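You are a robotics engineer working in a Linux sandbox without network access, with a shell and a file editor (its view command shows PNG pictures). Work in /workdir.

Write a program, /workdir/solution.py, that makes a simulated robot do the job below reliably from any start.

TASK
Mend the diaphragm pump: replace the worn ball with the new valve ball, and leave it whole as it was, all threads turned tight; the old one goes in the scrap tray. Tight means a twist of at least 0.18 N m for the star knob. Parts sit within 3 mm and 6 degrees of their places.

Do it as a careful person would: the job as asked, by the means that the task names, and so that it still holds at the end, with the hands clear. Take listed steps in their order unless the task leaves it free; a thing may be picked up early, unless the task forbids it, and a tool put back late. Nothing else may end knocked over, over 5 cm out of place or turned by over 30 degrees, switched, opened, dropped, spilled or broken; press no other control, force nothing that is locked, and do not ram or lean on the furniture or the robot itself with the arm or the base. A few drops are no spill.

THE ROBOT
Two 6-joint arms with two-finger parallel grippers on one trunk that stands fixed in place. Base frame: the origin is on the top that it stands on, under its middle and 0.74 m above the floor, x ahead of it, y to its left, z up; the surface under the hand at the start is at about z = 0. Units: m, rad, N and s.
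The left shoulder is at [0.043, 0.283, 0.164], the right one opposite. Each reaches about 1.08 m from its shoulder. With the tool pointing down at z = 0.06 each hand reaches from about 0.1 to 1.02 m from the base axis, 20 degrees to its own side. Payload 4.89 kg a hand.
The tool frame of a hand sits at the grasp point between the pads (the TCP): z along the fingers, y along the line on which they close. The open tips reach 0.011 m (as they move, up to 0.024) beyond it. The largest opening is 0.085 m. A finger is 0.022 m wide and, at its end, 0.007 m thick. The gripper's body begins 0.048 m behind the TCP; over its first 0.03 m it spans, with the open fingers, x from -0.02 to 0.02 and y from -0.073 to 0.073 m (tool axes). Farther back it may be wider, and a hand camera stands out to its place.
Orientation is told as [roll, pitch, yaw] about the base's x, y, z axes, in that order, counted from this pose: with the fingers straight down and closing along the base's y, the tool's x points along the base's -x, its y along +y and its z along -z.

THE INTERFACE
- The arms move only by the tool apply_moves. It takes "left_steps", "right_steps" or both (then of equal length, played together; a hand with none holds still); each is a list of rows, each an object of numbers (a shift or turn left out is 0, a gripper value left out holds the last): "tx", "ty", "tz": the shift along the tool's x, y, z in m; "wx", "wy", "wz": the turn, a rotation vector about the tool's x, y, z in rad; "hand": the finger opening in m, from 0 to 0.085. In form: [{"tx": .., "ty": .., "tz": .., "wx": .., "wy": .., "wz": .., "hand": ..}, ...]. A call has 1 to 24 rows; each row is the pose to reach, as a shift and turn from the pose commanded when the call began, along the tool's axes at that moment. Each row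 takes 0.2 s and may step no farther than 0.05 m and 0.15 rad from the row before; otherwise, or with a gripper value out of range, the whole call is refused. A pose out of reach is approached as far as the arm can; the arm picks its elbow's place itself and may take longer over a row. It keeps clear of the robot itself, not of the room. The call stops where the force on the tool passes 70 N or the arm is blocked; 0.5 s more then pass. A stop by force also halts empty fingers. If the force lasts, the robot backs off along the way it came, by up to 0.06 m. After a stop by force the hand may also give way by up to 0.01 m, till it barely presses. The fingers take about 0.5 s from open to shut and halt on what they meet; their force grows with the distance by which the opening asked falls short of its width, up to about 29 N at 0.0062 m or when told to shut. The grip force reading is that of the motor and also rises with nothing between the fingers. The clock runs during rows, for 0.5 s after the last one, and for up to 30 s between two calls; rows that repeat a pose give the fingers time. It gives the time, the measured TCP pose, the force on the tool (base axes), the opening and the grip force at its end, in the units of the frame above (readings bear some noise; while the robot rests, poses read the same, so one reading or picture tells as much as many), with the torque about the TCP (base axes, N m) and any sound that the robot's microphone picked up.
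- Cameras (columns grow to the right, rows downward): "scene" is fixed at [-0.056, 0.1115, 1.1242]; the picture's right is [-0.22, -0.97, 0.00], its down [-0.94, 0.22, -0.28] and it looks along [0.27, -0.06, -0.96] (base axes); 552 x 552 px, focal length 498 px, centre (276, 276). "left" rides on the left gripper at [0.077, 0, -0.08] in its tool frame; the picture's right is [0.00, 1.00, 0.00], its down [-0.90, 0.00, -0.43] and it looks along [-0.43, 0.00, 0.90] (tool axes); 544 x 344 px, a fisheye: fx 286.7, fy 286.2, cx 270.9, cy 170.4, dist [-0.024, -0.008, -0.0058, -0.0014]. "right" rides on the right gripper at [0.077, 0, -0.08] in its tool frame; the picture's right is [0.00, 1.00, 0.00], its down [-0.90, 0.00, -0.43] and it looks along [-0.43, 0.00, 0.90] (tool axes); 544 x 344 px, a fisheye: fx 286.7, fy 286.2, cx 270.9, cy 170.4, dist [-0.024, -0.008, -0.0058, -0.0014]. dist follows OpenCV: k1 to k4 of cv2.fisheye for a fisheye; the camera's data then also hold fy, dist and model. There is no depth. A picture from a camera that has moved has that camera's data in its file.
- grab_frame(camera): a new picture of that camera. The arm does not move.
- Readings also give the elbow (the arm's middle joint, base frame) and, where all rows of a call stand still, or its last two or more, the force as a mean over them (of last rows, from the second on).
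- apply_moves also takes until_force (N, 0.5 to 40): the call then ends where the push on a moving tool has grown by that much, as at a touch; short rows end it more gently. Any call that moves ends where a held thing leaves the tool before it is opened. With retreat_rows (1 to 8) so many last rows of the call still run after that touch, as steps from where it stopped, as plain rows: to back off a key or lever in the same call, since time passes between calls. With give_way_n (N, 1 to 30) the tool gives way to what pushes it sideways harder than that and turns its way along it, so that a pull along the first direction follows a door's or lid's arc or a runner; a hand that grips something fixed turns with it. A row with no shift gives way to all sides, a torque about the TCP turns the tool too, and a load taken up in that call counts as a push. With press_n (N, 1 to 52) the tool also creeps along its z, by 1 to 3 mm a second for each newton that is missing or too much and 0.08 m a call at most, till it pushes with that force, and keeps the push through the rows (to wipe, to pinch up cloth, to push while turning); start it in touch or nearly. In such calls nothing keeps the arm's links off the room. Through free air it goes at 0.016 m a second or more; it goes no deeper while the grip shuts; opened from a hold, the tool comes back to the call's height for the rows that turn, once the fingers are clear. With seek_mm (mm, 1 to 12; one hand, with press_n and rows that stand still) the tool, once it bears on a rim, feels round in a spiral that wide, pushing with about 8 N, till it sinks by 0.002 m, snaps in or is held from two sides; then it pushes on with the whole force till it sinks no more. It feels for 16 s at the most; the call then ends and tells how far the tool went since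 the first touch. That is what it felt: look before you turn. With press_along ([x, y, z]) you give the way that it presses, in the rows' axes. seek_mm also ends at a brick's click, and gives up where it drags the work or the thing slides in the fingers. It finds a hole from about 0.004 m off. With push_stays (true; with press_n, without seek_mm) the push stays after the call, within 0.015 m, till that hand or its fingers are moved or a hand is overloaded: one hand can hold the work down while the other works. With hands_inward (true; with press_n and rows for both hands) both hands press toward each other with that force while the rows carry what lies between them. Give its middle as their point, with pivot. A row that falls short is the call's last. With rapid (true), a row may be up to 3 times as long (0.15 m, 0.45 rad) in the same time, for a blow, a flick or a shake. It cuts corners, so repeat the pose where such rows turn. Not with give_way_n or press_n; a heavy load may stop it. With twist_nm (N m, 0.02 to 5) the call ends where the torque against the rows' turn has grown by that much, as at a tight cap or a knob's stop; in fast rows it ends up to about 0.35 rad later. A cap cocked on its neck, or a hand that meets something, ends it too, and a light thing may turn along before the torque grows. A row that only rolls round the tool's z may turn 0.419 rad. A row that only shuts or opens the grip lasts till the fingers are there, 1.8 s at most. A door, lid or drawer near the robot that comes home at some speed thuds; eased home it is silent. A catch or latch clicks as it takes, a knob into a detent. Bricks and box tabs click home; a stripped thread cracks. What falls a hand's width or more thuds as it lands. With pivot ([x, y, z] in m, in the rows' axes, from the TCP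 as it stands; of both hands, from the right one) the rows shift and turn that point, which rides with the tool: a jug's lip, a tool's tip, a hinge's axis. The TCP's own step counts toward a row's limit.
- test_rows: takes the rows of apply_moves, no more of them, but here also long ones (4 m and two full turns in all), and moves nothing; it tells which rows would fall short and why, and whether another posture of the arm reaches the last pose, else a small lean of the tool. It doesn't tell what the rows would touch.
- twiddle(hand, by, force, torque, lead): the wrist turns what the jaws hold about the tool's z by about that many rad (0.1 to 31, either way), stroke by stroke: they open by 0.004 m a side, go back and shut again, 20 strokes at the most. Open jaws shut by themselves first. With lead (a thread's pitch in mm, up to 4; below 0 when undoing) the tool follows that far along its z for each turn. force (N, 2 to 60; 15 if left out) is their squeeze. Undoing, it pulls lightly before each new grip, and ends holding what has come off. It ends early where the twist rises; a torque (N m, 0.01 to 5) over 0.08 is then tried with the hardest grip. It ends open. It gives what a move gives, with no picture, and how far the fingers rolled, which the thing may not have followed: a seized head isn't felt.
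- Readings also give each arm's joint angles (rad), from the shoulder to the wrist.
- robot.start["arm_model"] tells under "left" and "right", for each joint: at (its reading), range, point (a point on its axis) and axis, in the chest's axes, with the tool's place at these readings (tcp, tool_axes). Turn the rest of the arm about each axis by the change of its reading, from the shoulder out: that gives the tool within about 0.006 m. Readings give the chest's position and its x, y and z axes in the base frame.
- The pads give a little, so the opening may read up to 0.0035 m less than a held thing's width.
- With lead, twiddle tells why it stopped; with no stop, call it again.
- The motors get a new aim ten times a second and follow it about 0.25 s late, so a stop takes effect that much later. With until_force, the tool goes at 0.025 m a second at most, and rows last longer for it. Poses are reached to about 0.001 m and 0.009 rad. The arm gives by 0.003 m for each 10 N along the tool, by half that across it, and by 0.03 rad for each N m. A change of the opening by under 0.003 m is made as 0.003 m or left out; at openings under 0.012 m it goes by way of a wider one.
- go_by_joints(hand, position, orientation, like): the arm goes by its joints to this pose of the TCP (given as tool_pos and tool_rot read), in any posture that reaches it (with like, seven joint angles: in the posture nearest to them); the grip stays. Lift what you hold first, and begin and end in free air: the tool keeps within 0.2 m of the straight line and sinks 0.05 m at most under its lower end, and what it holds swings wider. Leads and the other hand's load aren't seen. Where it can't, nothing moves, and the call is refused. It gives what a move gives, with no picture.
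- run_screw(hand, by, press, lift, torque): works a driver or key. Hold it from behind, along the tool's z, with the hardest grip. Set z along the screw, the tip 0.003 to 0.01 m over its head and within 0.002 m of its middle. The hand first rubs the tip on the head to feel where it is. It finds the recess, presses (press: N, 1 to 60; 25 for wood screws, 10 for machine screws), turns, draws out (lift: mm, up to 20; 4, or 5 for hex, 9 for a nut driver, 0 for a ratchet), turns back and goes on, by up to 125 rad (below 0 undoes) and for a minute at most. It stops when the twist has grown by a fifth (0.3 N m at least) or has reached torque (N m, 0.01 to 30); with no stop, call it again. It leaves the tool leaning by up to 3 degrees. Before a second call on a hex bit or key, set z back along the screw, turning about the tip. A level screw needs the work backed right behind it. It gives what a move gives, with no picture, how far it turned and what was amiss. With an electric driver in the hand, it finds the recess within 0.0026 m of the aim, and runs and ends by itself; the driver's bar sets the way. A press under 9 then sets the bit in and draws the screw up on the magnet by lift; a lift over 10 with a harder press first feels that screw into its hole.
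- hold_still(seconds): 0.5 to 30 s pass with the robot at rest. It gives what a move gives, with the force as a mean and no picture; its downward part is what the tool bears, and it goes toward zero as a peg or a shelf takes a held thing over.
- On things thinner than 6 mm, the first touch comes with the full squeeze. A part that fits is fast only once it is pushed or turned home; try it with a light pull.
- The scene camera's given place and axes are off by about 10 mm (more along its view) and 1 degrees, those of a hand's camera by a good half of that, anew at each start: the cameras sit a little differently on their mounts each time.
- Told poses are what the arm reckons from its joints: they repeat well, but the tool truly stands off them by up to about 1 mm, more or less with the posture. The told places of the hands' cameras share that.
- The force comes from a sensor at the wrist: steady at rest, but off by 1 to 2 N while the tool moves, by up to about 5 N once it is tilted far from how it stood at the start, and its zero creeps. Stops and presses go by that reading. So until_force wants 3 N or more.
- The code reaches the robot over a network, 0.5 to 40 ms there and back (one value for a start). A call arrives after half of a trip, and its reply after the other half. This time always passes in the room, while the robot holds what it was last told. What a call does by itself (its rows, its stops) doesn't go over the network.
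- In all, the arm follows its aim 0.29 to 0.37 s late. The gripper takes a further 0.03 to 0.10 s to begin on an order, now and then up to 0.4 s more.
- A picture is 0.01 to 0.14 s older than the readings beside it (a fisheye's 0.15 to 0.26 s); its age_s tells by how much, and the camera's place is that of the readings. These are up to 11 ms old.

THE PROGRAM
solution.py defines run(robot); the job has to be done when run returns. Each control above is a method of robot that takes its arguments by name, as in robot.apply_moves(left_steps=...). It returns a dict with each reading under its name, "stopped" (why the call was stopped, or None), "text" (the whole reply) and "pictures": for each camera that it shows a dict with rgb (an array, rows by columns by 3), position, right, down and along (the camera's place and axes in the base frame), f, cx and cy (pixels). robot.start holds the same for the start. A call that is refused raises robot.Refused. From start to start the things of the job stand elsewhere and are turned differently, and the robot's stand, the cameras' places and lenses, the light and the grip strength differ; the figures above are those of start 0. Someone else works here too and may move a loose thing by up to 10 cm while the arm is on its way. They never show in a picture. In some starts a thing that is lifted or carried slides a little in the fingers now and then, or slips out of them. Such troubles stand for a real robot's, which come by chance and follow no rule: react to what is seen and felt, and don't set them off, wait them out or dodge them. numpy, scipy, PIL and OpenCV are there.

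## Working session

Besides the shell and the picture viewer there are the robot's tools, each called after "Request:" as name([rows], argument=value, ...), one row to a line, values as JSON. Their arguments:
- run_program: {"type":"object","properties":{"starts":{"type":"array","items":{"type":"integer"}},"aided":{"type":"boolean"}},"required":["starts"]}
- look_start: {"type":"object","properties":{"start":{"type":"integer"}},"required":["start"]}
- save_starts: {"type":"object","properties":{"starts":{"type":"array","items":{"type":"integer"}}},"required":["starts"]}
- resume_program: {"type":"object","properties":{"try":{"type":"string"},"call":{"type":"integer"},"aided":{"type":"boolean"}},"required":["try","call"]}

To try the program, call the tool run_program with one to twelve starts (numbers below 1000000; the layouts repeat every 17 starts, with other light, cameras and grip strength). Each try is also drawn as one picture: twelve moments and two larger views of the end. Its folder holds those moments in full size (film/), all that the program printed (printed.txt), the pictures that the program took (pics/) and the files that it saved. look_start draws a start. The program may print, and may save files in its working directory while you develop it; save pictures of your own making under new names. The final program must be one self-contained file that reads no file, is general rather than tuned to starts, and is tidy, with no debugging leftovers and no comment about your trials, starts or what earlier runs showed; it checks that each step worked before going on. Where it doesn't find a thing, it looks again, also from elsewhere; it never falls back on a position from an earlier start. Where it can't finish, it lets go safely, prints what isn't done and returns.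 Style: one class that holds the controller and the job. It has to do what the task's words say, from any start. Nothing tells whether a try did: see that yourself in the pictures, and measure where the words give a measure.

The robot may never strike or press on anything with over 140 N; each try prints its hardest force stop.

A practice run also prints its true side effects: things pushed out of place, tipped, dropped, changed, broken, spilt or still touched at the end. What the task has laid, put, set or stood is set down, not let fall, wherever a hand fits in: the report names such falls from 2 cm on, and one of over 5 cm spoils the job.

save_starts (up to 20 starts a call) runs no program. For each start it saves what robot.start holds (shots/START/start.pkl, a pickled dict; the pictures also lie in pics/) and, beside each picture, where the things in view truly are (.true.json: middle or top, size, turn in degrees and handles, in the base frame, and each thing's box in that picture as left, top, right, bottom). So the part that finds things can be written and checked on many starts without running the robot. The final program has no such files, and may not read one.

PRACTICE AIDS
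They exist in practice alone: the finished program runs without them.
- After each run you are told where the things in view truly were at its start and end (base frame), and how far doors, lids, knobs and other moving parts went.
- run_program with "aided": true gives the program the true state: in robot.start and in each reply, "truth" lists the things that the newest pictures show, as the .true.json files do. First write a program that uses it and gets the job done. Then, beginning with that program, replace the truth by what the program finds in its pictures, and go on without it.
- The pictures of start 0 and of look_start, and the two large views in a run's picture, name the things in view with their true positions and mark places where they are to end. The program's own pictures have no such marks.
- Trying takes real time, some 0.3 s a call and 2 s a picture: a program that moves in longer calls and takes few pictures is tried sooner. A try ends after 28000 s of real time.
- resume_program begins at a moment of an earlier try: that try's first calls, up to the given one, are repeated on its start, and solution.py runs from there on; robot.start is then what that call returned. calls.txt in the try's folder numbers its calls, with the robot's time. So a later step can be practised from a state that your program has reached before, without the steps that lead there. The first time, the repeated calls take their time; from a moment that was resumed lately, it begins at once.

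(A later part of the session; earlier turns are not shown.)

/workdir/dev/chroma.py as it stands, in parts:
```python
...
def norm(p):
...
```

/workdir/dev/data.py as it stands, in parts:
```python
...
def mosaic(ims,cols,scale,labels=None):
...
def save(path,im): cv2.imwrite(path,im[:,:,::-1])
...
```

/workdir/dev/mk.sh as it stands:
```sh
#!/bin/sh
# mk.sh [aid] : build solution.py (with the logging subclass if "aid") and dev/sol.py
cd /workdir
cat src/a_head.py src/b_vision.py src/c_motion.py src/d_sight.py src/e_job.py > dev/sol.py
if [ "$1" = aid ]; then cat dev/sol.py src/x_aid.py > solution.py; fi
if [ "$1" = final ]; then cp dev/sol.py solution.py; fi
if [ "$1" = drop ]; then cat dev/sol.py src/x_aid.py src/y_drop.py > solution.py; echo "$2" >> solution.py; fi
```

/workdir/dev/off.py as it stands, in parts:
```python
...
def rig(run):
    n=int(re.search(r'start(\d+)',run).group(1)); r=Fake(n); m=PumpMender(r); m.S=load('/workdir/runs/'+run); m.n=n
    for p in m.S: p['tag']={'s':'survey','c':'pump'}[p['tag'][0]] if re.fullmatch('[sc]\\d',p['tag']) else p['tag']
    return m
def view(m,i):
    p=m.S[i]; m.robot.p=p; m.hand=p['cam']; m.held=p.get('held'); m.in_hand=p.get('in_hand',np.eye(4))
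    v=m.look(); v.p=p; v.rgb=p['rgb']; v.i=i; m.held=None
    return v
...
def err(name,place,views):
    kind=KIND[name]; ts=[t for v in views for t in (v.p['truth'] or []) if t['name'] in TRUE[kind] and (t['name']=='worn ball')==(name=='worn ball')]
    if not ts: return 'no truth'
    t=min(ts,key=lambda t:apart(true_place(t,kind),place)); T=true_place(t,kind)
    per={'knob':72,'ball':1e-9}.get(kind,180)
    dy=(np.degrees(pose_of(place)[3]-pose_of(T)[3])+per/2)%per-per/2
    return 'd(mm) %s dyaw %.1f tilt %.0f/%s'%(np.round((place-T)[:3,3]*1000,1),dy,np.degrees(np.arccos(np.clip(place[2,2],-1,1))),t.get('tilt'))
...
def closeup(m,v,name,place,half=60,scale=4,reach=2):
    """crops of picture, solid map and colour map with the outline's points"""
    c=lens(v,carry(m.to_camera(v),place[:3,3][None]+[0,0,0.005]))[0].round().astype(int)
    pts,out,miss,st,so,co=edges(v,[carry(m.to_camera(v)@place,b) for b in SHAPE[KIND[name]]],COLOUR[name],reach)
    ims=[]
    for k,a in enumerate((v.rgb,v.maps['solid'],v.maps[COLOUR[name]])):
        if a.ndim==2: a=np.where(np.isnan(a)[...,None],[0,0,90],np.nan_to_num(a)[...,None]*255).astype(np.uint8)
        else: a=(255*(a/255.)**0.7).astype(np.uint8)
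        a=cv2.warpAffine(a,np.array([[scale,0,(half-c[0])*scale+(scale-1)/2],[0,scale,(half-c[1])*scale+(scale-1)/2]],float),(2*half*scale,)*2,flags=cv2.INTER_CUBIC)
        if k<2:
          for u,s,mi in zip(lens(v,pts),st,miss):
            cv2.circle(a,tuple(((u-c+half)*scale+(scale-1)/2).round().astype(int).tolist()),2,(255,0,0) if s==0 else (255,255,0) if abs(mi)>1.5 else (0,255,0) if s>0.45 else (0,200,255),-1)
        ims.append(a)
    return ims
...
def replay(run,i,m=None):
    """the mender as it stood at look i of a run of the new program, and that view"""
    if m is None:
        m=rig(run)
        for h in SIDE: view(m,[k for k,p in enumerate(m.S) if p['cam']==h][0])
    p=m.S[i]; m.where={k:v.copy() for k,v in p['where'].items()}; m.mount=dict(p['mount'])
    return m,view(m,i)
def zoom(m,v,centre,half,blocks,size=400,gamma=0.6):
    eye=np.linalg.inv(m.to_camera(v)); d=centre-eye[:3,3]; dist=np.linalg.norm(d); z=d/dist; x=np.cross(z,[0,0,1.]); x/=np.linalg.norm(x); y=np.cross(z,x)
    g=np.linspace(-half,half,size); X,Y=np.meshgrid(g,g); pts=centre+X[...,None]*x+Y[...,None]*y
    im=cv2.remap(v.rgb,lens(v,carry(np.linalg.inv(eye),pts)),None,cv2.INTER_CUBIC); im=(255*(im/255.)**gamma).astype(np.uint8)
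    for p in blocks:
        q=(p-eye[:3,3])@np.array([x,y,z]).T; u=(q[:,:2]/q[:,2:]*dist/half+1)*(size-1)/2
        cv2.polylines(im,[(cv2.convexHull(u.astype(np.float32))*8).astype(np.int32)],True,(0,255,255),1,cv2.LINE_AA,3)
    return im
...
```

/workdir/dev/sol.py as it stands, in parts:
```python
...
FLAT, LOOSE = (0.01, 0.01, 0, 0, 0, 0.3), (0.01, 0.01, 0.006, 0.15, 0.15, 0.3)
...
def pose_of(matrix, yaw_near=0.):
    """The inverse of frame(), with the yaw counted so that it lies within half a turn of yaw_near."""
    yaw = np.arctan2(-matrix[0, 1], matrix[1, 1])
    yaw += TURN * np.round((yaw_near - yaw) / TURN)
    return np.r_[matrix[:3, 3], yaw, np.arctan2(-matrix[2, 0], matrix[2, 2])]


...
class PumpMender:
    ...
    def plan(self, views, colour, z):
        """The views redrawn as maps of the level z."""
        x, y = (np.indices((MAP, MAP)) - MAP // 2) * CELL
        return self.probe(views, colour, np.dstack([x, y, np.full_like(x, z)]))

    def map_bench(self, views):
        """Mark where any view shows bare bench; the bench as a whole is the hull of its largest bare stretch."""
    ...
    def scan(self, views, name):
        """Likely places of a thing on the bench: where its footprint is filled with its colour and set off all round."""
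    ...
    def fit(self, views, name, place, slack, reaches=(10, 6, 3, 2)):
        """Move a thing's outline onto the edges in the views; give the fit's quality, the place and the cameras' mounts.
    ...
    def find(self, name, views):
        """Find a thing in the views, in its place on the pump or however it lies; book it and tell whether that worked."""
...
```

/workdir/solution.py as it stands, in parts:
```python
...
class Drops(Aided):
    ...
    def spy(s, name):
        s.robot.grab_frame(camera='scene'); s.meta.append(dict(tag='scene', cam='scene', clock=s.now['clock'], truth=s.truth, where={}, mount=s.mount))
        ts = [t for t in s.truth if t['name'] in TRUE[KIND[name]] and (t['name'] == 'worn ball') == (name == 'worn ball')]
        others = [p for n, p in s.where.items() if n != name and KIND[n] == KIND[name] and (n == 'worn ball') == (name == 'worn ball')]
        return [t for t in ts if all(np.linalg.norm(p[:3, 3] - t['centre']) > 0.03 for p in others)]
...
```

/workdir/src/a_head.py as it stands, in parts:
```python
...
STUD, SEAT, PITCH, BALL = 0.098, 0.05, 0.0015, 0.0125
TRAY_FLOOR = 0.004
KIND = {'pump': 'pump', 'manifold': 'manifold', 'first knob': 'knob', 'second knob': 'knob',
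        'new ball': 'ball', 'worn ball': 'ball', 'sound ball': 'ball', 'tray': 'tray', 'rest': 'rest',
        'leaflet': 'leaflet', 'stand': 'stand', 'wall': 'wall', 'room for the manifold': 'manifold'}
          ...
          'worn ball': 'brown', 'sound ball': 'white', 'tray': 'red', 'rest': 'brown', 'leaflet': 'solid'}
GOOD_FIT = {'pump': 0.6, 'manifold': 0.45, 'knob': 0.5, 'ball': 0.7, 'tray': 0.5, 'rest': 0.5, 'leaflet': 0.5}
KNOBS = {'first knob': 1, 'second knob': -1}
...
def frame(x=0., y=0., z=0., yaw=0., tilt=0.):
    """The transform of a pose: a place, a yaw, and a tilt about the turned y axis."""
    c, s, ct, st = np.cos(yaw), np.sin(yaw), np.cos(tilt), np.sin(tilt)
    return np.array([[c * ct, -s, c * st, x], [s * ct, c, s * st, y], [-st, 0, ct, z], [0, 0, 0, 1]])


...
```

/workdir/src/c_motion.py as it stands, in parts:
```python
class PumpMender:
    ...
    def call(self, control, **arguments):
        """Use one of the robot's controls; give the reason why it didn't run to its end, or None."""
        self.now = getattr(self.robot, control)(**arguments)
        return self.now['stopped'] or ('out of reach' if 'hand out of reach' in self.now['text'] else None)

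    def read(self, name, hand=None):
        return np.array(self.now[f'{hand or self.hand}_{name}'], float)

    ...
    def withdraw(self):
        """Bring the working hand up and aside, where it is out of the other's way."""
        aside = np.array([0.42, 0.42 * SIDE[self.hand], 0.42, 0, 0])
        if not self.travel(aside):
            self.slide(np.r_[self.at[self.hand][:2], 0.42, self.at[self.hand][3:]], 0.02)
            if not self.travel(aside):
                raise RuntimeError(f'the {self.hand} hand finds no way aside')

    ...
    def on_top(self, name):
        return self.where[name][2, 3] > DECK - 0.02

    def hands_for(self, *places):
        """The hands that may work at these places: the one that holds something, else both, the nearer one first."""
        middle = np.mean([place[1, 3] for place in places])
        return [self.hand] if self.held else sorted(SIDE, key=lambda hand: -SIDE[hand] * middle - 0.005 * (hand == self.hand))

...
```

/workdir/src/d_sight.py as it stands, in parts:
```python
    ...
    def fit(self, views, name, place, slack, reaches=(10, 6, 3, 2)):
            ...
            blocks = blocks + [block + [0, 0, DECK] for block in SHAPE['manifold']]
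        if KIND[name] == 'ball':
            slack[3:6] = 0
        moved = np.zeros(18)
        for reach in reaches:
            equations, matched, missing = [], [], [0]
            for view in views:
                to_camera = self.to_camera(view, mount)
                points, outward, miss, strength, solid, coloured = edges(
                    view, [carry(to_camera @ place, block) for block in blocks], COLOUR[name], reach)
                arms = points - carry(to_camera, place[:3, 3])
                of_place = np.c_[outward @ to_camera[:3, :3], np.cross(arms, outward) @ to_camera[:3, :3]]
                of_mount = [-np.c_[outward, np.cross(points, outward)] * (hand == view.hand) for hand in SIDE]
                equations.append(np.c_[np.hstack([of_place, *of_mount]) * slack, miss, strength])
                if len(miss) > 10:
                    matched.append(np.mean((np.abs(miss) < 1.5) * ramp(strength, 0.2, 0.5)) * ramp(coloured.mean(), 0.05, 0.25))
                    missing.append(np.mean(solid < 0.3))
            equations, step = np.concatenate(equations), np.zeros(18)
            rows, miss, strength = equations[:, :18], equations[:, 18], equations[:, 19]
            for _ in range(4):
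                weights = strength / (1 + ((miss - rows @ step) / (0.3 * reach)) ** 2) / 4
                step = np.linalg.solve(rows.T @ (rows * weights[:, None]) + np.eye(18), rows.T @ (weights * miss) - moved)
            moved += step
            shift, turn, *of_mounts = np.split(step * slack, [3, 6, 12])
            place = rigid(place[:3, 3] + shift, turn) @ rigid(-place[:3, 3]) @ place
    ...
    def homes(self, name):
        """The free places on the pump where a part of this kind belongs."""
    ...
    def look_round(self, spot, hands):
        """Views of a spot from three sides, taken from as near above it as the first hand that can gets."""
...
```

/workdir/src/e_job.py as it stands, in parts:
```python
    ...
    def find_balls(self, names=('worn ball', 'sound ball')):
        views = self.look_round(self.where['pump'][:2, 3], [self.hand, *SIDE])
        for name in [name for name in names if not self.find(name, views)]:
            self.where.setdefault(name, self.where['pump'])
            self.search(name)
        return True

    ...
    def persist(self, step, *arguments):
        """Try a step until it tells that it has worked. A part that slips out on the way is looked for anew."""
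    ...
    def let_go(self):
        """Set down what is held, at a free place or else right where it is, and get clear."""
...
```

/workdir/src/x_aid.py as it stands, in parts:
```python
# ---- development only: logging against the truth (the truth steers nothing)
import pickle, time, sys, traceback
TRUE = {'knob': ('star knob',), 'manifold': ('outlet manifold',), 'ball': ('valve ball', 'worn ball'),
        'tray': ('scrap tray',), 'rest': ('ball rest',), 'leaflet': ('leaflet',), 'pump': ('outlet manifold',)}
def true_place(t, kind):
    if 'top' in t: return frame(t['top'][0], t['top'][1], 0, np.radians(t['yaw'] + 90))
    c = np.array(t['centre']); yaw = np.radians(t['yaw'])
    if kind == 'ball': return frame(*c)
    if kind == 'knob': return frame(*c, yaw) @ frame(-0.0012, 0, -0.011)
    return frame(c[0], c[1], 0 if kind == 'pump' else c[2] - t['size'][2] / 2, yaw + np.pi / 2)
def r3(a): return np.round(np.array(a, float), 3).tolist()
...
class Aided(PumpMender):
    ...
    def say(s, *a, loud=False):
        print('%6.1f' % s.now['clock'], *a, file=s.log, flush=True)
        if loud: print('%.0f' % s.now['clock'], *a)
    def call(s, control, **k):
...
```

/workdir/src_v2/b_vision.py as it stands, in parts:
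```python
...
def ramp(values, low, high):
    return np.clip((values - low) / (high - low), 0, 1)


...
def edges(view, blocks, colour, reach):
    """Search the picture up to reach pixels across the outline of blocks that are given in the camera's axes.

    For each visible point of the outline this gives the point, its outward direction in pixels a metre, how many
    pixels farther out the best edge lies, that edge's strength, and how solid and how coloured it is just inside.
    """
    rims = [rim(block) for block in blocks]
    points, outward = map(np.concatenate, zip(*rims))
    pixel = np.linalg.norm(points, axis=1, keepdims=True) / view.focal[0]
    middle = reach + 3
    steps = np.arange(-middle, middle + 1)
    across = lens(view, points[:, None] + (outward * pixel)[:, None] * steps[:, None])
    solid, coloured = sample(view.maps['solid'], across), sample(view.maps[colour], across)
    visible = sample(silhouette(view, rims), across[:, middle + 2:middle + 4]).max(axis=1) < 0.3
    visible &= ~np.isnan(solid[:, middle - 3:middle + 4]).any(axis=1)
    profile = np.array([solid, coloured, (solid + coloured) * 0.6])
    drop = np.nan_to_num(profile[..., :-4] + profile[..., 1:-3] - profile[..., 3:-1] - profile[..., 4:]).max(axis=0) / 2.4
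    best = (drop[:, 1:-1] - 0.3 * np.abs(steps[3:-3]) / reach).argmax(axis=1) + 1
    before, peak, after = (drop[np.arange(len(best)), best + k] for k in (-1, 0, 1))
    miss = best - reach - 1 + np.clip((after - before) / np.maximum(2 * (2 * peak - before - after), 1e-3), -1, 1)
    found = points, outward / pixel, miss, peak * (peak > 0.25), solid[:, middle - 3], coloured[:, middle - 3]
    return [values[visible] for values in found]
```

```bash
cd /workdir/dev; cat > p3.py <<'E'
from off import *
ims=[]
for run in sys.argv[1:]:
    m=rig(run); V=[view(m,i) for i in range(6)]
    m.map_bench(V)
    for spot in m.scan(V,'pump'):
        f=m.fit(V,'pump',spot,FLAT); print(run,pose_of(spot).round(3),round(f.quality,2),pose_of(f.place).round(3),[round(m.fit([v],'pump',f.place,np.zeros(6),(2,)).quality,2) for v in V])
    filled=np.nan_to_num(np.fmin.reduce(m.plan(V,'solid',0.012)))
    g=lambda a:np.dstack([np.nan_to_num(a)*255]*3).astype(np.uint8)
    ims+=[V[0].rgb,g(V[0].maps['solid']),g(filled)[::-1,::-1][:344]]
save('../v/a.png',mosaic(ims,3,0.8))
E
python3 p3.py 018_start17 018_start26
```

```text
018_start17 [ 0.162  0.051  0.    -0.087  0.   ] 0.81 [ 0.165  0.049  0.     0.001 -0.   ] [np.float64(-0.24), np.float64(0.28), np.float64(-0.09), np.float64(0.12), np.float64(0.66), np.float64(0.33)]
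018_start17 [0.525 0.084 0.    1.396 0.   ] 0.49 [ 0.524  0.09   0.     1.456 -0.   ] [np.float32(0.17), np.float64(0.15), 0.0, np.float32(0.28), np.float64(-0.0), np.float64(-0.06)]
018_start17 [ 0.189 -0.207  0.     1.484  0.   ] -0.31 [ 0.188 -0.215  0.     1.566 -0.   ] [np.float64(-0.55), np.float64(-0.38), np.float64(-0.35), np.float64(-0.4), np.float64(-0.5), np.float64(-0.49)]
018_start17 [ 0.465  0.036  0.    -0.175  0.   ] 0.84 [ 0.459  0.038  0.    -0.12  -0.   ] [np.float32(0.16), np.float32(0.35), np.float32(0.2), np.float32(0.36), np.float64(0.27), np.float64(-0.04)]
018_start17 [ 0.495 -0.201  0.     1.484  0.   ] 0.35 [ 0.491 -0.201  0.     1.451 -0.   ] [np.float32(0.0), np.float64(-0.13), np.float64(0.38), np.float32(0.12), np.float64(0.18), np.float64(0.0)]
018_start26 [ 0.162  0.051  0.    -0.087  0.   ] 0.88 [ 0.162  0.049  0.     0.006 -0.   ] [np.float64(-0.26), np.float64(-0.02), np.float64(-0.12), np.float64(0.29), np.float64(0.1), np.float64(0.52)]
018_start26 [ 0.528  0.234  0.    -1.571  0.   ] 0.21 [ 0.519  0.234  0.    -1.59  -0.   ] [np.float64(0.02), np.float32(0.08), np.float64(-0.81), np.float64(0.38), np.float64(-0.19), np.float64(0.3)]
018_start26 [0.465 0.177 0.    0.    0.   ] -0.27 [ 0.456  0.178  0.    -0.009 -0.   ] [np.float64(0.02), np.float32(0.36), np.float64(-0.95), np.float64(0.16), np.float64(-0.24), np.float32(0.66)]
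018_start26 [0.465 0.006 0.    0.    0.   ] 0.89 [ 0.456  0.003  0.    -0.006 -0.   ] [np.float32(0.0), np.float32(0.01), np.float64(-0.12), np.float32(0.4), np.float64(0.1), np.float32(0.79)]
018_start26 [ 0.519 -0.054  0.    -1.571  0.   ] 0.74 [ 0.516 -0.057  0.    -1.576 -0.   ] [np.float32(0.0), np.float32(0.01), np.float64(-0.04), np.float64(0.09), np.float64(-0.04), np.float32(0.71)]
```

View /workdir/v/a.png

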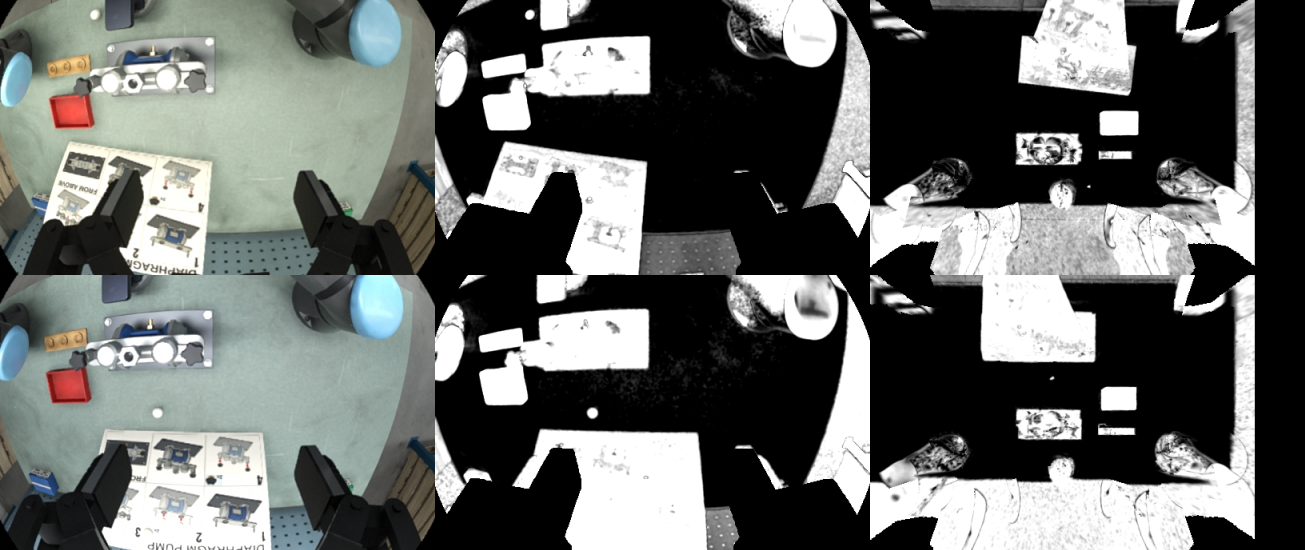

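```bash
cd /workdir/dev; cat > p4.py <<'E'
from off import *
ims=[]
for run,t0,c in [('018_start20',479,(0.106,0.035,0.021)),('018_start21',801,(0.119,-0.021,0.027)),('018_start28',210,(0.028,0.06,0.014)),('018_start32',195,(0.045,0.055,0.011)),('018_start19',1183,(0.419,0.024,0.014))]:
    m,_=replay(run,0); idx=[i for i,p in enumerate(m.S) if p['clock']>t0 and 'look_round' in p['tag']][:3]
    V=[replay(run,i,m)[1] for i in idx]
    ims+=[zoom(m,v,np.array(c),0.06,[],210,0.7) for v in V]
    for v in V:
        v.rgb=np.where(np.isnan(v.maps['dark'])[...,None],[0,0,90],np.nan_to_num(v.maps['dark'])[...,None]*255).astype(np.uint8)
    ims+=[zoom(m,v,np.array(c),0.06,[],210,1) for v in V]
save('../v/a.png',mosaic(ims,6,1))
E
python3 p4.py
```

```text
(no output)
```

View /workdir/v/a.png

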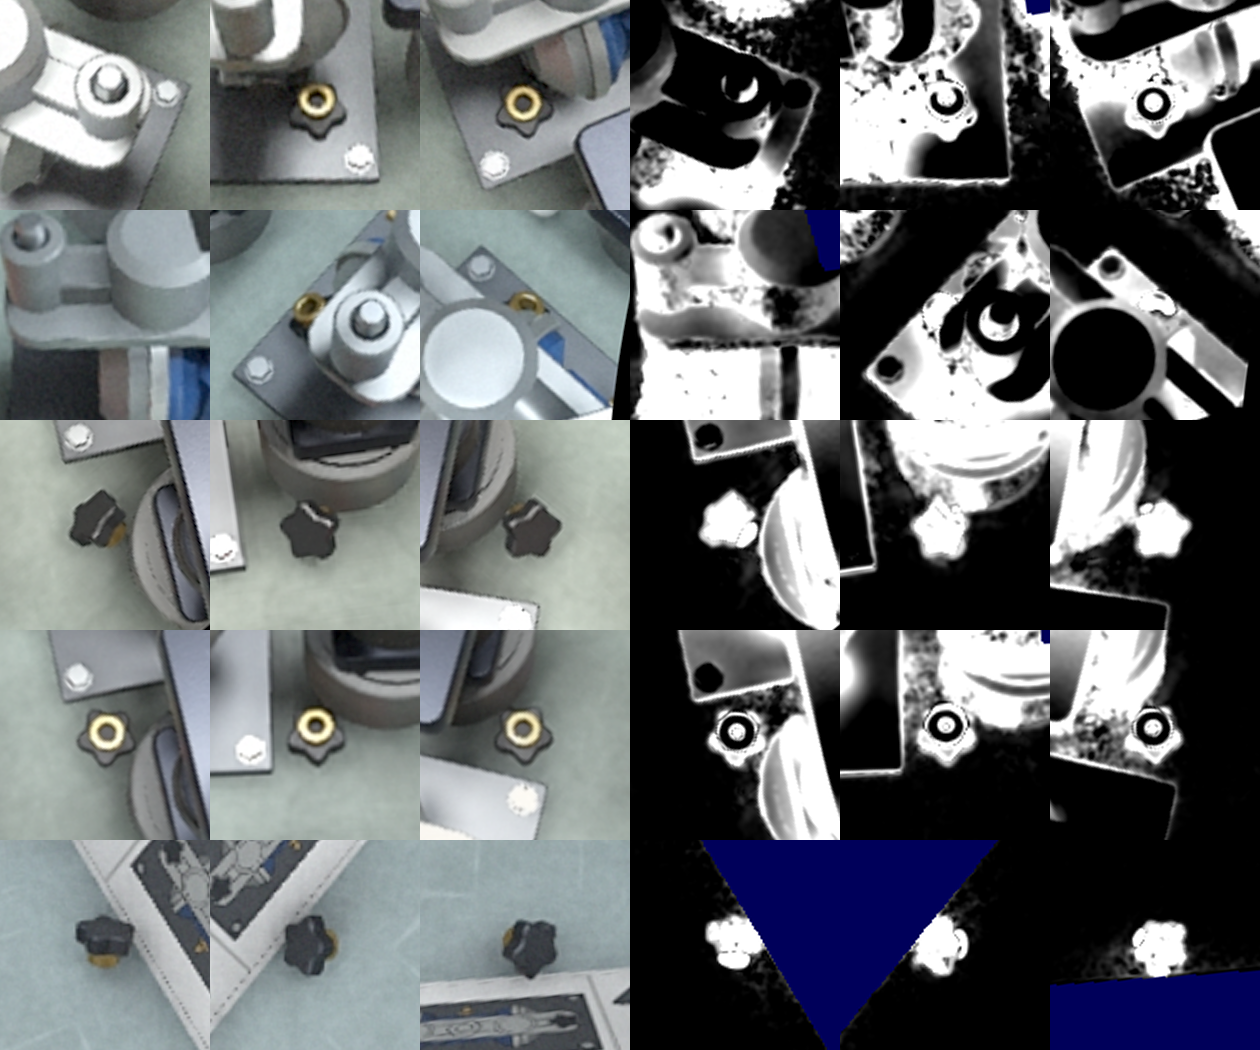

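```bash
cd /workdir; python3 - <<'E'
def sub(f,a,b,n=1):
    s=open(f).read(); assert s.count(a)>=1,(f,a); open(f,'w').write(s.replace(a,b) if n==0 else s.replace(a,b,n))
A,B,C,D,J='src/a_head.py','src/b_vision.py','src/c_motion.py','src/d_sight.py','src/e_job.py'
sub(B,"""    return [values[visible] for values in found]""","""    return *(values[visible] for values in found), np.mean(~np.isnan(solid[:, middle]))""")
sub(B,"""how solid and how coloured it is just inside.
""","""how solid and how coloured it is just inside.
    Last comes the share of the outline that lies in the picture.
""")
sub(D,"points, outward, miss, strength, solid, coloured = edges(","points, outward, miss, strength, solid, coloured, in_picture = edges(")
sub(D,"""matched.append(np.mean((np.abs(miss) < 1.5) * ramp(strength, 0.2, 0.5)) * ramp(coloured.mean(), 0.05, 0.25))""",
"""matched.append(np.mean((np.abs(miss) < 1.5) * ramp(strength, 0.2, 0.5))
                                   * ramp(coloured.mean(), 0.05, 0.25) * min(1, in_picture / 0.7))""")
sub('dev/off.py',"pts,out,miss,st,so,co=","pts,out,miss,st,so,co,_=")
sub('src/x_aid.py',"if loud: print(","if loud and LOUD: print(")
sub('src/x_aid.py',"import pickle, time, sys, traceback","import pickle, time, sys, traceback\nLOUD = True")
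E
cat > src/z_stat.py <<'E'
LOUD = False
class Stat(Drops):
    def lose(s, name, step, *a):
        s.left = {name: 1}
        try:
            for _ in range(4):
                if step(*a): return s.say('NO DROP', name)
        except InterruptedError:
            s.held = None; at = (s.dropped or (name, s.aim[s.hand]))[1]; s.dropped = None; s.where.pop(name); s.call('hold_still', seconds=10)
            s.withdraw(); ts = s.spy(name); s.sought = name
            if not ts:
                s.look_round(at[:2, 3], [s.hand]); s.withdraw()
                ts = [t for m in s.meta[-3:] for t in m['truth'] if t['name'] in TRUE[KIND[name]] and (t['name'] == 'worn ball') == (name == 'worn ball')]
                ts = [t for t in ts if all(np.linalg.norm(p[:3, 3] - t['centre']) > 0.02 for n, p in s.where.items() if KIND[n] == KIND[name])]
            t = ts[0] if ts else None
            s.say('DROP', name, 'from', r3(at[:3, 3]), 'to', t and (r3(t['centre']), t.get('tilt'), 'way %.3f' % np.linalg.norm(at[:2, 3] - t['centre'][:2])))
            s.since = None
            if t and t['centre'][2] > -0.1:
                s.look_round(np.array(t['centre'][:2]), s.hands_for(frame(*t['centre'])))
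                s.where[name] = true_place(t, KIND[name])
    def mend(s):
        s.persist(s.keep_room)
        for n in KNOBS: s.persist(s.take_off, n)
        s.lose('manifold', s.take_off, 'manifold')
        if 'manifold' not in s.where: s.where['manifold'] = frame(2, 2)
        if s.on_top('manifold'): return s.let_go()
        s.persist(s.find_balls)
        s.lose('worn ball', s.scrap)
        s.lose('new ball', s.bring, 'new ball', lambda: s.homes('new ball')[0])
        s.lose('sound ball', s.bring, 'sound ball', lambda: s.where['tray'] @ frame(z=TRAY_FLOOR + BALL))
        s.let_go()
def run(robot):
    m = Stat(robot); m.dropped = None
    try: m.mend()
    except Exception: m.say(traceback.format_exc()); print(traceback.format_exc()[-200:])
E
sh dev/mk.sh drop "LEAST_Z = 0.0"; cat src/z_stat.py >> solution.py; cd dev; python3 p3.py 018_start17 018_start26 | cut -c1-100
```

```text
018_start17 [ 0.162  0.051  0.    -0.087  0.   ] 0.81 [ 0.165  0.049  0.     0.001 -0.   ] [np.float
018_start17 [0.525 0.084 0.    1.396 0.   ] 0.21 [ 0.524  0.09   0.     1.456 -0.   ] [np.float32(0.
018_start17 [ 0.189 -0.207  0.     1.484  0.   ] -0.31 [ 0.188 -0.215  0.     1.566 -0.   ] [np.floa
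018_start17 [ 0.465  0.036  0.    -0.175  0.   ] 0.44 [ 0.459  0.038  0.    -0.12  -0.   ] [np.float
018_start17 [ 0.495 -0.201  0.     1.484  0.   ] -0.04 [ 0.491 -0.201  0.     1.451 -0.   ] [np.floa
018_start26 [ 0.162  0.051  0.    -0.087  0.   ] 0.88 [ 0.162  0.049  0.     0.006 -0.   ] [np.float
018_start26 [ 0.528  0.234  0.    -1.571  0.   ] 0.12 [ 0.519  0.234  0.    -1.59  -0.   ] [np.float
018_start26 [0.465 0.177 0.    0.    0.   ] -0.44 [ 0.456  0.178  0.    -0.009 -0.   ] [np.float64(0
018_start26 [0.465 0.006 0.    0.    0.   ] 0.42 [ 0.456  0.003  0.    -0.006 -0.   ] [np.float64(0.
018_start26 [ 0.519 -0.054  0.    -1.571  0.   ] 0.13 [ 0.516 -0.057  0.    -1.576 -0.   ] [np.float
```

```bash
cd /workdir/dev; cat > p5.py <<'E'
from off import *
for run in sys.argv[1:]:
    m=rig(run); V=[view(m,i) for i in range(6)]
    m.map_bench(V); m.find('pump',V)
    fs=[m.fit(V,'leaflet',s@frame(yaw=y),FLAT) for s in m.scan(V,'leaflet') for y in (0,np.pi)]; fs.sort(key=lambda f:-f.quality)
    print(run,[round(float(f.quality),2) for f in fs[:3]],err('leaflet',fs[0].place,V))
E
python3 p5.py 018_start17 018_start18 018_start20 018_start25 018_start28 018_start29 018_start31 018_start32
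```

```text
018_start17 [0.93, 0.53, 0.24] d(mm) [ 1.3 -1.2 -0.5] dyaw -0.6 tilt 0/0
018_start18 [0.88, 0.35, 0.26] d(mm) [ 0.4  1.1 -0.5] dyaw -0.1 tilt 0/0
018_start20 [0.62, 0.53, 0.36] no truth
018_start25 [0.58, 0.17, 0.11] no truth
018_start28 [0.57, 0.16, 0.13] no truth
018_start29 [0.91, 0.33, 0.22] d(mm) [ 1.4 -0.9 -0.5] dyaw -0.4 tilt 0/0
018_start31 [0.56, 0.34, 0.03] no truth
018_start32 [0.61, 0.32, 0.28] no truth
```

```bash
cd /workdir; sed -i "s/'rest': 0.5, 'leaflet': 0.5}/'rest': 0.5, 'leaflet': 0.4}/" src/a_head.py; sh dev/mk.sh drop "LEAST_Z = 0.0"; cat src/z_stat.py >> solution.py; python3 -c "
import ast;ast.parse(open('/workdir/solution.py').read())"
```

```text
(no output)
```

Request:
run_program(starts=[34,35,36,37,39,40,42,44,45,47,48,50], aided=true)

```text
start 34: the program ran to its end; ended at 593 s after 361 calls; force stops 0; side effects: none; picture: runs/019_start34/film.png
truly, at the start (base frame, m): valve ball middle [0.023, -0.101, 0.013], turned 16.0 degrees; outlet manifold middle [0.165, 0.05, 0.149], turned -90.0 degrees; star knob middle [0.165, 0.147, 0.167], turned -90.0 degrees; star knob middle [0.165, -0.049, 0.167], turned -90.0 degrees; scrap tray top [0.26, -0.21, 0.004], turned -90.0 degrees; leaflet middle [0.478, -0.053, 0.133], turned -97.0 degrees
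truly, at the end (base frame, m): valve ball middle [0.235, -0.131, 0.013], turned -112.0 degrees; valve ball middle [0.032, -0.105, 0.013], turned 17.0 degrees; outlet manifold middle [0.267, 0.065, 0.027], turned -90.0 degrees; star knob middle [0.261, 0.214, 0.011], turned -35.0 degrees; star knob middle [0.297, -0.09, 0.011], turned -38.0 degrees; worn ball middle [0.242, 0.138, 0.013], turned -20.0 degrees; scrap tray top [0.26, -0.21, 0.004], turned -90.0 degrees

start 35: the program ran to its end; ended at 592 s after 344 calls; force stops 0; side effects: dp worn on the floor; dp worn was dropped, not set down; picture: runs/019_start35/film.png
truly, at the start (base frame, m): valve ball middle [0.255, 0.09, 0.013], turned -129.0 degrees; outlet manifold middle [0.165, 0.05, 0.149], turned -90.0 degrees; star knob middle [0.165, 0.147, 0.167], turned -90.0 degrees; star knob middle [0.165, -0.049, 0.167], turned -90.0 degrees; scrap tray top [0.26, -0.21, 0.004], turned -90.0 degrees; leaflet middle [0.402, 0.121, 0.133], turned -92.0 degrees
truly, at the end (base frame, m): valve ball middle [0.242, 0.007, 0.013], turned -81.0 degrees; valve ball middle [0.255, 0.09, 0.013], turned -129.0 degrees; outlet manifold middle [0.321, -0.231, 0.032], turned -85.0 degrees; star knob middle [0.252, 0.217, 0.011], turned 108.0 degrees; star knob middle [0.233, -0.108, 0.011], turned -39.0 degrees; scrap tray top [0.256, -0.209, 0.004], turned -91.0 degrees

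start 36: the program ran to its end; ended at 587 s after 349 calls; force stops 0; side effects: dp worn was dropped, not set down; picture: runs/019_start36/film.png
truly, at the start (base frame, m): valve ball middle [0.071, -0.13, 0.013], turned -61.0 degrees; outlet manifold middle [0.165, 0.05, 0.149], turned -90.0 degrees; star knob middle [0.165, 0.147, 0.167], turned -90.0 degrees; star knob middle [0.165, -0.049, 0.167], turned -90.0 degrees; scrap tray top [0.26, -0.21, 0.004], turned -90.0 degrees; leaflet middle [0.517, 0.139, 0.133], turned -83.0 degrees
truly, at the end (base frame, m): valve ball middle [0.324, 0.111, 0.013], turned -123.0 degrees; valve ball middle [0.346, -0.291, 0.013], turned -117.0 degrees; outlet manifold middle [0.416, 0.062, 0.027], turned -87.0 degrees; star knob middle [0.262, 0.207, 0.011], turned -40.0 degrees; star knob middle [0.316, -0.09, 0.011], turned -37.0 degrees; worn ball middle [0.215, -0.116, 0.013], turned -92.0 degrees; scrap tray top [0.26, -0.21, 0.004], turned -90.0 degrees

start 37: the program ran to its end; ended at 618 s after 359 calls; force stops 0; side effects: dp worn was dropped, not set down; picture: runs/019_start37/film.png
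truly, at the start (base frame, m): valve ball middle [0.277, -0.048, 0.013], turned 137.0 degrees; outlet manifold middle [0.135, -0.05, 0.149], turned 90.0 degrees; star knob middle [0.135, -0.147, 0.167], turned 90.0 degrees; star knob middle [0.135, 0.049, 0.167], turned 90.0 degrees; scrap tray top [0.04, 0.21, 0.004], turned 90.0 degrees
truly, at the end (base frame, m): valve ball middle [0.12, -0.064, 0.135], turned 88.0 degrees; valve ball middle [0.225, -0.031, 0.013], turned 135.0 degrees; outlet manifold middle [-0.066, -0.148, 0.027], turned 76.0 degrees; star knob middle [0.028, -0.134, 0.011], turned 71.0 degrees; star knob middle [0.054, 0.109, 0.011], turned 69.0 degrees; worn ball middle [0.035, 0.183, 0.017], turned 136.0 degrees; scrap tray top [0.04, 0.21, 0.004], turned 90.0 degrees

start 39: the program ran to its end; ended at 610 s after 370 calls; force stops 0; side effects: dp ball1 on the floor; dp worn was dropped, not set down; picture: runs/019_start39/film.png
truly, at the start (base frame, m): valve ball middle [0.04, 0.095, 0.013], turned -82.0 degrees; outlet manifold middle [0.165, 0.05, 0.149], turned -90.0 degrees; star knob middle [0.165, 0.147, 0.167], turned -90.0 degrees; star knob middle [0.165, -0.049, 0.167], turned -90.0 degrees; scrap tray top [0.26, -0.21, 0.004], turned -90.0 degrees; leaflet middle [0.523, 0.042, 0.133], turned -79.0 degrees
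truly, at the end (base frame, m): valve ball middle [0.178, 0.055, 0.135], turned -93.0 degrees; outlet manifold middle [0.259, 0.055, 0.027], turned -92.0 degrees; star knob middle [0.261, 0.214, 0.011], turned -36.0 degrees; star knob middle [0.324, -0.09, 0.011], turned -45.0 degrees; worn ball middle [0.209, -0.097, 0.013], turned -91.0 degrees; scrap tray top [0.26, -0.21, 0.004], turned -90.0 degrees

start 40: the program ran to its end; ended at 576 s after 341 calls; force stops 0; side effects: dp ball1 on the floor; picture: runs/019_start40/film.png
truly, at the start (base frame, m): valve ball middle [0.047, -0.181, 0.013], turned 46.0 degrees; outlet manifold middle [0.165, 0.05, 0.149], turned -90.0 degrees; star knob middle [0.165, 0.147, 0.167], turned -90.0 degrees; star knob middle [0.165, -0.049, 0.167], turned -90.0 degrees; scrap tray top [0.26, -0.21, 0.004], turned -90.0 degrees; leaflet middle [0.522, 0.187, 0.133], turned -90.0 degrees; valve seats carton middle [0.63, -0.48, 0.025], turned -93.0 degrees
truly, at the end (base frame, m): valve ball middle [0.499, -0.407, 0.013], turned 178.0 degrees; valve ball middle [-0.798, -0.176, -0.727], turned -49.0 degrees; outlet manifold middle [0.394, 0.048, 0.021], turned -92.0 degrees; star knob middle [0.262, 0.225, 0.011], turned 1.0 degrees; star knob middle [0.234, -0.107, 0.011], turned -35.0 degrees; worn ball middle [0.245, -0.174, 0.017], turned -90.0 degrees; scrap tray top [0.26, -0.21, 0.004], turned -90.0 degrees; leaflet middle [0.526, 0.188, 0.133], turned -90.0 degrees

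start 42: the program ran to its end; ended at 1293 s after 747 calls; force stops 0; side effects: dp manifold on the floor; dp ball1 on the floor; dp worn was dropped, not set down; picture: runs/019_start42/film.png
truly, at the start (base frame, m): valve ball middle [0.253, 0.045, 0.013], turned 155.0 degrees; outlet manifold middle [0.135, -0.05, 0.149], turned 90.0 degrees; star knob middle [0.135, -0.147, 0.167], turned 90.0 degrees; star knob middle [0.135, 0.049, 0.167], turned 90.0 degrees; scrap tray top [0.04, 0.21, 0.004], turned 90.0 degrees
truly, at the end (base frame, m): valve ball middle [0.135, -0.1, 0.133], turned 90.0 degrees; outlet manifold middle [0.915, -0.016, -0.713], turned 93.0 degrees; star knob middle [-0.072, -0.162, 0.011], turned -106.0 degrees; star knob middle [0.111, 0.11, 0.015], turned 40.0 degrees; worn ball middle [-0.057, -0.024, 0.013], turned -95.0 degrees; scrap tray top [0.04, 0.211, 0.004], turned 90.0 degrees; valve seats carton middle [-0.33, 0.48, 0.025], turned 87.0 degrees
e
    self.withdraw()
    ~~~~~~~~~~~~~^^
  File "solution.py", line 561, in withdraw
    raise RuntimeError(f'the {self.hand} hand finds no way aside')
RuntimeError: the left hand finds no way aside

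start 44: the program ran to its end; ended at 568 s after 339 calls; force stops 0; side effects: dp ball0 on the floor; picture: runs/019_start44/film.png
truly, at the start (base frame, m): valve ball middle [0.263, -0.064, 0.013], turned 123.0 degrees; outlet manifold middle [0.165, 0.05, 0.149], turned -90.0 degrees; star knob middle [0.165, 0.147, 0.167], turned -90.0 degrees; star knob middle [0.165, -0.049, 0.167], turned -90.0 degrees; scrap tray top [0.26, -0.21, 0.004], turned -90.0 degrees; leaflet middle [0.463, 0.108, 0.133], turned -107.0 degrees
truly, at the end (base frame, m): valve ball middle [1.755, 8.604, -0.727], turned -131.0 degrees; valve ball middle [0.322, -0.111, 0.013], turned 70.0 degrees; outlet manifold middle [0.336, 0.097, 0.021], turned -103.0 degrees; star knob middle [0.349, 0.247, 0.014], turned -115.0 degrees; star knob middle [0.352, -0.18, 0.011], turned 36.0 degrees; worn ball middle [0.255, -0.206, 0.017], turned -92.0 degrees; scrap tray top [0.26, -0.211, 0.004], turned -90.0 degrees

start 45: the program ran to its end; ended at 605 s after 360 calls; force stops 0; side effects: dp worn on the floor; dp worn was dropped, not set down; picture: runs/019_start45/film.png
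truly, at the start (base frame, m): valve ball middle [0.228, 0.175, 0.013], turned 155.0 degrees; outlet manifold middle [0.135, -0.05, 0.149], turned 90.0 degrees; star knob middle [0.135, -0.147, 0.167], turned 90.0 degrees; star knob middle [0.135, 0.049, 0.167], turned 90.0 degrees; scrap tray top [0.04, 0.21, 0.004], turned 90.0 degrees
truly, at the end (base frame, m): valve ball middle [0.036, 0.185, 0.017], turned 136.0 degrees; valve ball middle [0.278, 0.101, 0.013], turned -27.0 degrees; outlet manifold middle [-0.059, -0.203, 0.021], turned 57.0 degrees; star knob middle [-0.08, -0.177, 0.014], turned -123.0 degrees; star knob middle [0.036, 0.1, 0.011], turned 73.0 degrees; scrap tray top [0.04, 0.21, 0.004], turned 90.0 degrees

start 47: the program ran to its end; ended at 442 s after 273 calls; force stops 0; side effects: none; picture: runs/019_start47/film.png
truly, at the start (base frame, m): valve ball middle [0.068, -0.143, 0.013], turned -35.0 degrees; outlet manifold middle [0.165, 0.05, 0.149], turned -90.0 degrees; star knob middle [0.165, 0.147, 0.167], turned -90.0 degrees; star knob middle [0.165, -0.049, 0.167], turned -90.0 degrees; scrap tray top [0.26, -0.21, 0.004], turned -90.0 degrees; leaflet middle [0.461, 0.079, 0.133], turned -89.0 degrees; scrap tray middle [0.26, -0.21, 0.014], turned -90.0 degrees; valve seats carton middle [0.63, -0.48, 0.025], turned -93.0 degrees
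truly, at the end (base frame, m): valve ball middle [0.068, -0.143, 0.013], turned -35.0 degrees; outlet manifold middle [0.165, 0.05, 0.149], turned -90.0 degrees; star knob middle [0.262, 0.216, 0.011], turned -37.0 degrees; star knob middle [0.234, -0.107, 0.011], turned -37.0 degrees; scrap tray top [0.26, -0.21, 0.004], turned -90.0 degrees

start 48: the program ran to its end; ended at 555 s after 324 calls; force stops 0; side effects: dp ball1 on the floor; dp worn on the floor; dp worn was dropped, not set down; picture: runs/019_start48/film.png
truly, at the start (base frame, m): valve ball middle [0.287, -0.052, 0.013], turned -60.0 degrees; outlet manifold middle [0.135, -0.05, 0.149], turned 90.0 degrees; star knob middle [0.135, -0.147, 0.167], turned 90.0 degrees; star knob middle [0.135, 0.049, 0.167], turned 90.0 degrees; scrap tray top [0.04, 0.21, 0.004], turned 90.0 degrees
truly, at the end (base frame, m): valve ball middle [-0.021, 0.111, 0.013], turned 152.0 degrees; outlet manifold middle [0.052, -0.059, 0.025], turned 76.0 degrees; star knob middle [0.233, -0.189, 0.011], turned 180.0 degrees; star knob middle [0.055, 0.111, 0.011], turned 71.0 degrees; scrap tray top [0.04, 0.21, 0.004], turned 90.0 degrees

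start 50: the program ran to its end; ended at 599 s after 362 calls; force stops 0; side effects: dp worn was dropped, not set down; picture: runs/019_start50/film.png
truly, at the start (base frame, m): valve ball middle [0.279, 0.015, 0.013], turned -169.0 degrees; outlet manifold middle [0.165, 0.05, 0.149], turned -90.0 degrees; star knob middle [0.165, 0.147, 0.167], turned -90.0 degrees; star knob middle [0.165, -0.049, 0.167], turned -90.0 degrees; scrap tray top [0.26, -0.21, 0.004], turned -90.0 degrees; leaflet middle [0.454, -0.016, 0.133], turned -99.0 degrees
truly, at the end (base frame, m): valve ball middle [0.185, 0.037, 0.135], turned -92.0 degrees; valve ball middle [0.278, 0.015, 0.013], turned -170.0 degrees; outlet manifold middle [0.251, 0.175, 0.027], turned -89.0 degrees; star knob middle [0.343, 0.161, 0.011], turned -108.0 degrees; star knob middle [0.27, -0.071, 0.011], turned 32.0 degrees; worn ball middle [0.198, -0.378, 0.013], turned -100.0 degrees; scrap tray top [0.26, -0.21, 0.004], turned -90.0 degrees; valve seats carton middle [0.63, -0.48, 0.025], turned -93.0 degrees
```

```bash
cd /workdir; for r in runs/019*; do grep -h -e ' DROP ' -e 'NO DROP' $r/log.txt | cut -c8- | sed "s/^DROP //; s/$/ ${r#*start}/" ; done | sort -k1,2 -k6 | sed 's/ ball//; s/, / /g; s/[]()[]//g'; grep -c slipped runs/019*/printed.txt | tr '\n' ' '; grep -h -e SEARCH -e STOP -e 'NOT FOUND' -e BALK runs/019*/log.txt | wc -l
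```

```text
manifold from -0.009 -0.144 0.355 to -0.059 -0.203 0.021 90 'way 0.078' 45
manifold from -0.054 -0.162 0.266 to -0.066 -0.148 0.027 0 'way 0.018' 37
manifold from 0.075 -0.089 0.307 to 0.051 -0.059 0.025 113 'way 0.039' 48
manifold from 0.194 0.05 0.182 to 0.165 0.05 0.149 0 'way 0.029' 47
manifold from 0.271 0.197 0.085 to 0.251 0.175 0.027 0 'way 0.030' 50
manifold from 0.279 0.053 0.059 to 0.259 0.055 0.027 0 'way 0.020' 39
manifold from 0.264 0.067 0.087 to 0.266 0.065 0.027 0 'way 0.003' 34
manifold from 0.369 -0.224 0.087 to 0.321 -0.231 0.032 58 'way 0.048' 35
manifold from 0.222 0.085 0.181 to 0.336 0.097 0.021 90 'way 0.114' 44
manifold from 0.25 0.053 0.168 to 0.394 0.048 0.021 90 'way 0.144' 40
manifold from 0.258 0.053 0.182 to 0.416 0.062 0.027 0 'way 0.159' 36
manifold from 0.168 -0.079 0.182 to 0.915 -0.016 -0.713 0 'way 0.749' 42
new from 0.048 -0.089 0.095 to 0.032 -0.105 0.013 8 'way 0.022' 34
new from 0.253 0.085 0.097 to 0.278 0.101 0.013 94 'way 0.030' 45
new from 0.206 -0.024 0.123 to 0.225 -0.031 0.013 24 'way 0.020' 37
new from 0.254 0.09 0.123 to 0.255 0.09 0.013 4 'way 0.002' 35
new from 0.278 0.016 0.148 to 0.278 0.015 0.013 3 'way 0.001' 50
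new from 0.118 -0.065 0.148 to 0.346 -0.291 0.013 10 'way 0.321' 36
new from 0.212 -0.025 0.15 to 7.522 0.065 -0.727 143 'way 7.311' 48
new from 0.238 -0.048 0.164 to 0.322 -0.111 0.013 32 'way 0.105' 44
new from 0.132 -0.045 0.193 to -0.798 -0.176 -0.727 153 'way 0.939' 40
new from 0.144 0.016 0.193 to -2.149 0.801 -0.727 123 'way 2.424' 39
sound from 0.038 0.19 0.102 to 0.036 0.185 0.017 25 'way 0.005' 45
sound from 0.236 -0.13 0.121 to 0.235 -0.131 0.013 0 'way 0.001' 34
sound from 0.235 -0.134 0.149 to 1.755 8.604 -0.727 35 'way 8.869' 44
sound from 0.048 0.144 0.171 to -0.021 0.111 0.013 95 'way 0.076' 48
sound from 0.115 -0.045 0.17 to 0.12 -0.064 0.135 41 'way 0.020' 37
sound from 0.184 0.034 0.192 to 0.178 0.055 0.135 35 'way 0.022' 39
sound from 0.191 0.019 0.193 to 0.185 0.037 0.135 30 'way 0.019' 50
sound from 0.199 -0.01 0.193 to 0.242 0.007 0.013 94 'way 0.046' 35
sound from 0.21 -0.037 0.193 to 0.499 -0.407 0.013 98 'way 0.470' 40
sound from 0.207 -0.039 0.194 to 0.324 0.111 0.013 106 'way 0.191' 36
step*a: return s.say'NO DROP' name 42
worn from 0.257 -0.198 0.077 to 0.245 -0.174 0.017 20 'way 0.027' 40
worn from 0.258 -0.213 0.09 to 0.255 -0.206 0.017 27 'way 0.007' 44
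worn from 0.243 -0.168 0.101 to 0.242 0.138 0.013 52 'way 0.306' 34
worn from 0.225 -0.132 0.102 to -1.055 -0.065 -0.727 170 'way 1.282' 35
worn from 0.036 0.187 0.115 to 0.035 0.183 0.017 22 'way 0.004' 37
worn from 0.212 -0.108 0.167 to 0.215 -0.116 0.013 24 'way 0.009' 36
worn from 0.207 -0.091 0.193 to 0.198 -0.378 0.013 30 'way 0.288' 50
worn from 0.217 -0.115 0.193 to 0.209 -0.097 0.013 28 'way 0.020' 39
worn from 0.096 0.064 0.194 to -0.058 0.863 -0.727 53 'way 0.814' 48
worn from 0.042 0.152 0.195 to -0.057 -0.024 0.013 42 'way 0.202' 42
worn from 0.081 0.089 0.195 to 3.863 0.178 -0.727 70 'way 3.783' 45
runs/019_start34/printed.txt:0 runs/019_start35/printed.txt:0 runs/019_start36/printed.txt:0 runs/019_start37/printed.txt:0 runs/019_start39/printed.txt:0 runs/019_start40/printed.txt:0 runs/019_start42/printed.txt:0 runs/019_start44/printed.txt:0 runs/019_start45/printed.txt:0 runs/019_start47/printed.txt:0 runs/019_start48/printed.txt:0 runs/019_start50/printed.txt:0 38
```

```bash
cd /workdir/dev; cat > p4.py <<'E'
from off import *
ims=[]
for run,name,c,h in [('019_start37','sound ball',(0.12,-0.064,0.135),.06),('019_start39','sound ball',(0.178,0.055,0.135),.06),('019_start50','sound ball',(0.185,0.037,0.135),.06),('019_start42','worn ball',(-0.057,-0.024,0.013),.06),
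   ('019_start40','manifold',(0.394,0.048,0.021),.13),('019_start45','manifold',(-0.059,-0.203,0.021),.13),('019_start35','manifold',(0.321,-0.231,0.032),.13),('019_start48','manifold',(0.051,-0.059,0.025),.13)]:
    t0=[float(l.split()[0]) for l in open(f'../runs/{run}/log.txt') if ' DROP '+name in l][0]
    m,_=replay(run,0); idx=[i for i,p in enumerate(m.S) if p['clock']>t0 and 'look_round' in p['tag']][:3]; print(run,idx)
    V=[replay(run,i,m)[1] for i in idx]
    ims+=[zoom(m,v,np.array(c),h,[],210,0.8) for v in V]
save('../v/a.png',mosaic(ims,6,1))
E
python3 p4.py
```

```text
019_start37 [36, 37, 38]
019_start39 [39, 40, 41]
019_start50 [36, 37, 38]
019_start42 [27, 28, 29]
019_start40 [18, 19, 20]
019_start45 [18, 19, 20]
019_start35 [18, 19, 20]
019_start48 [18, 19, 20]
```

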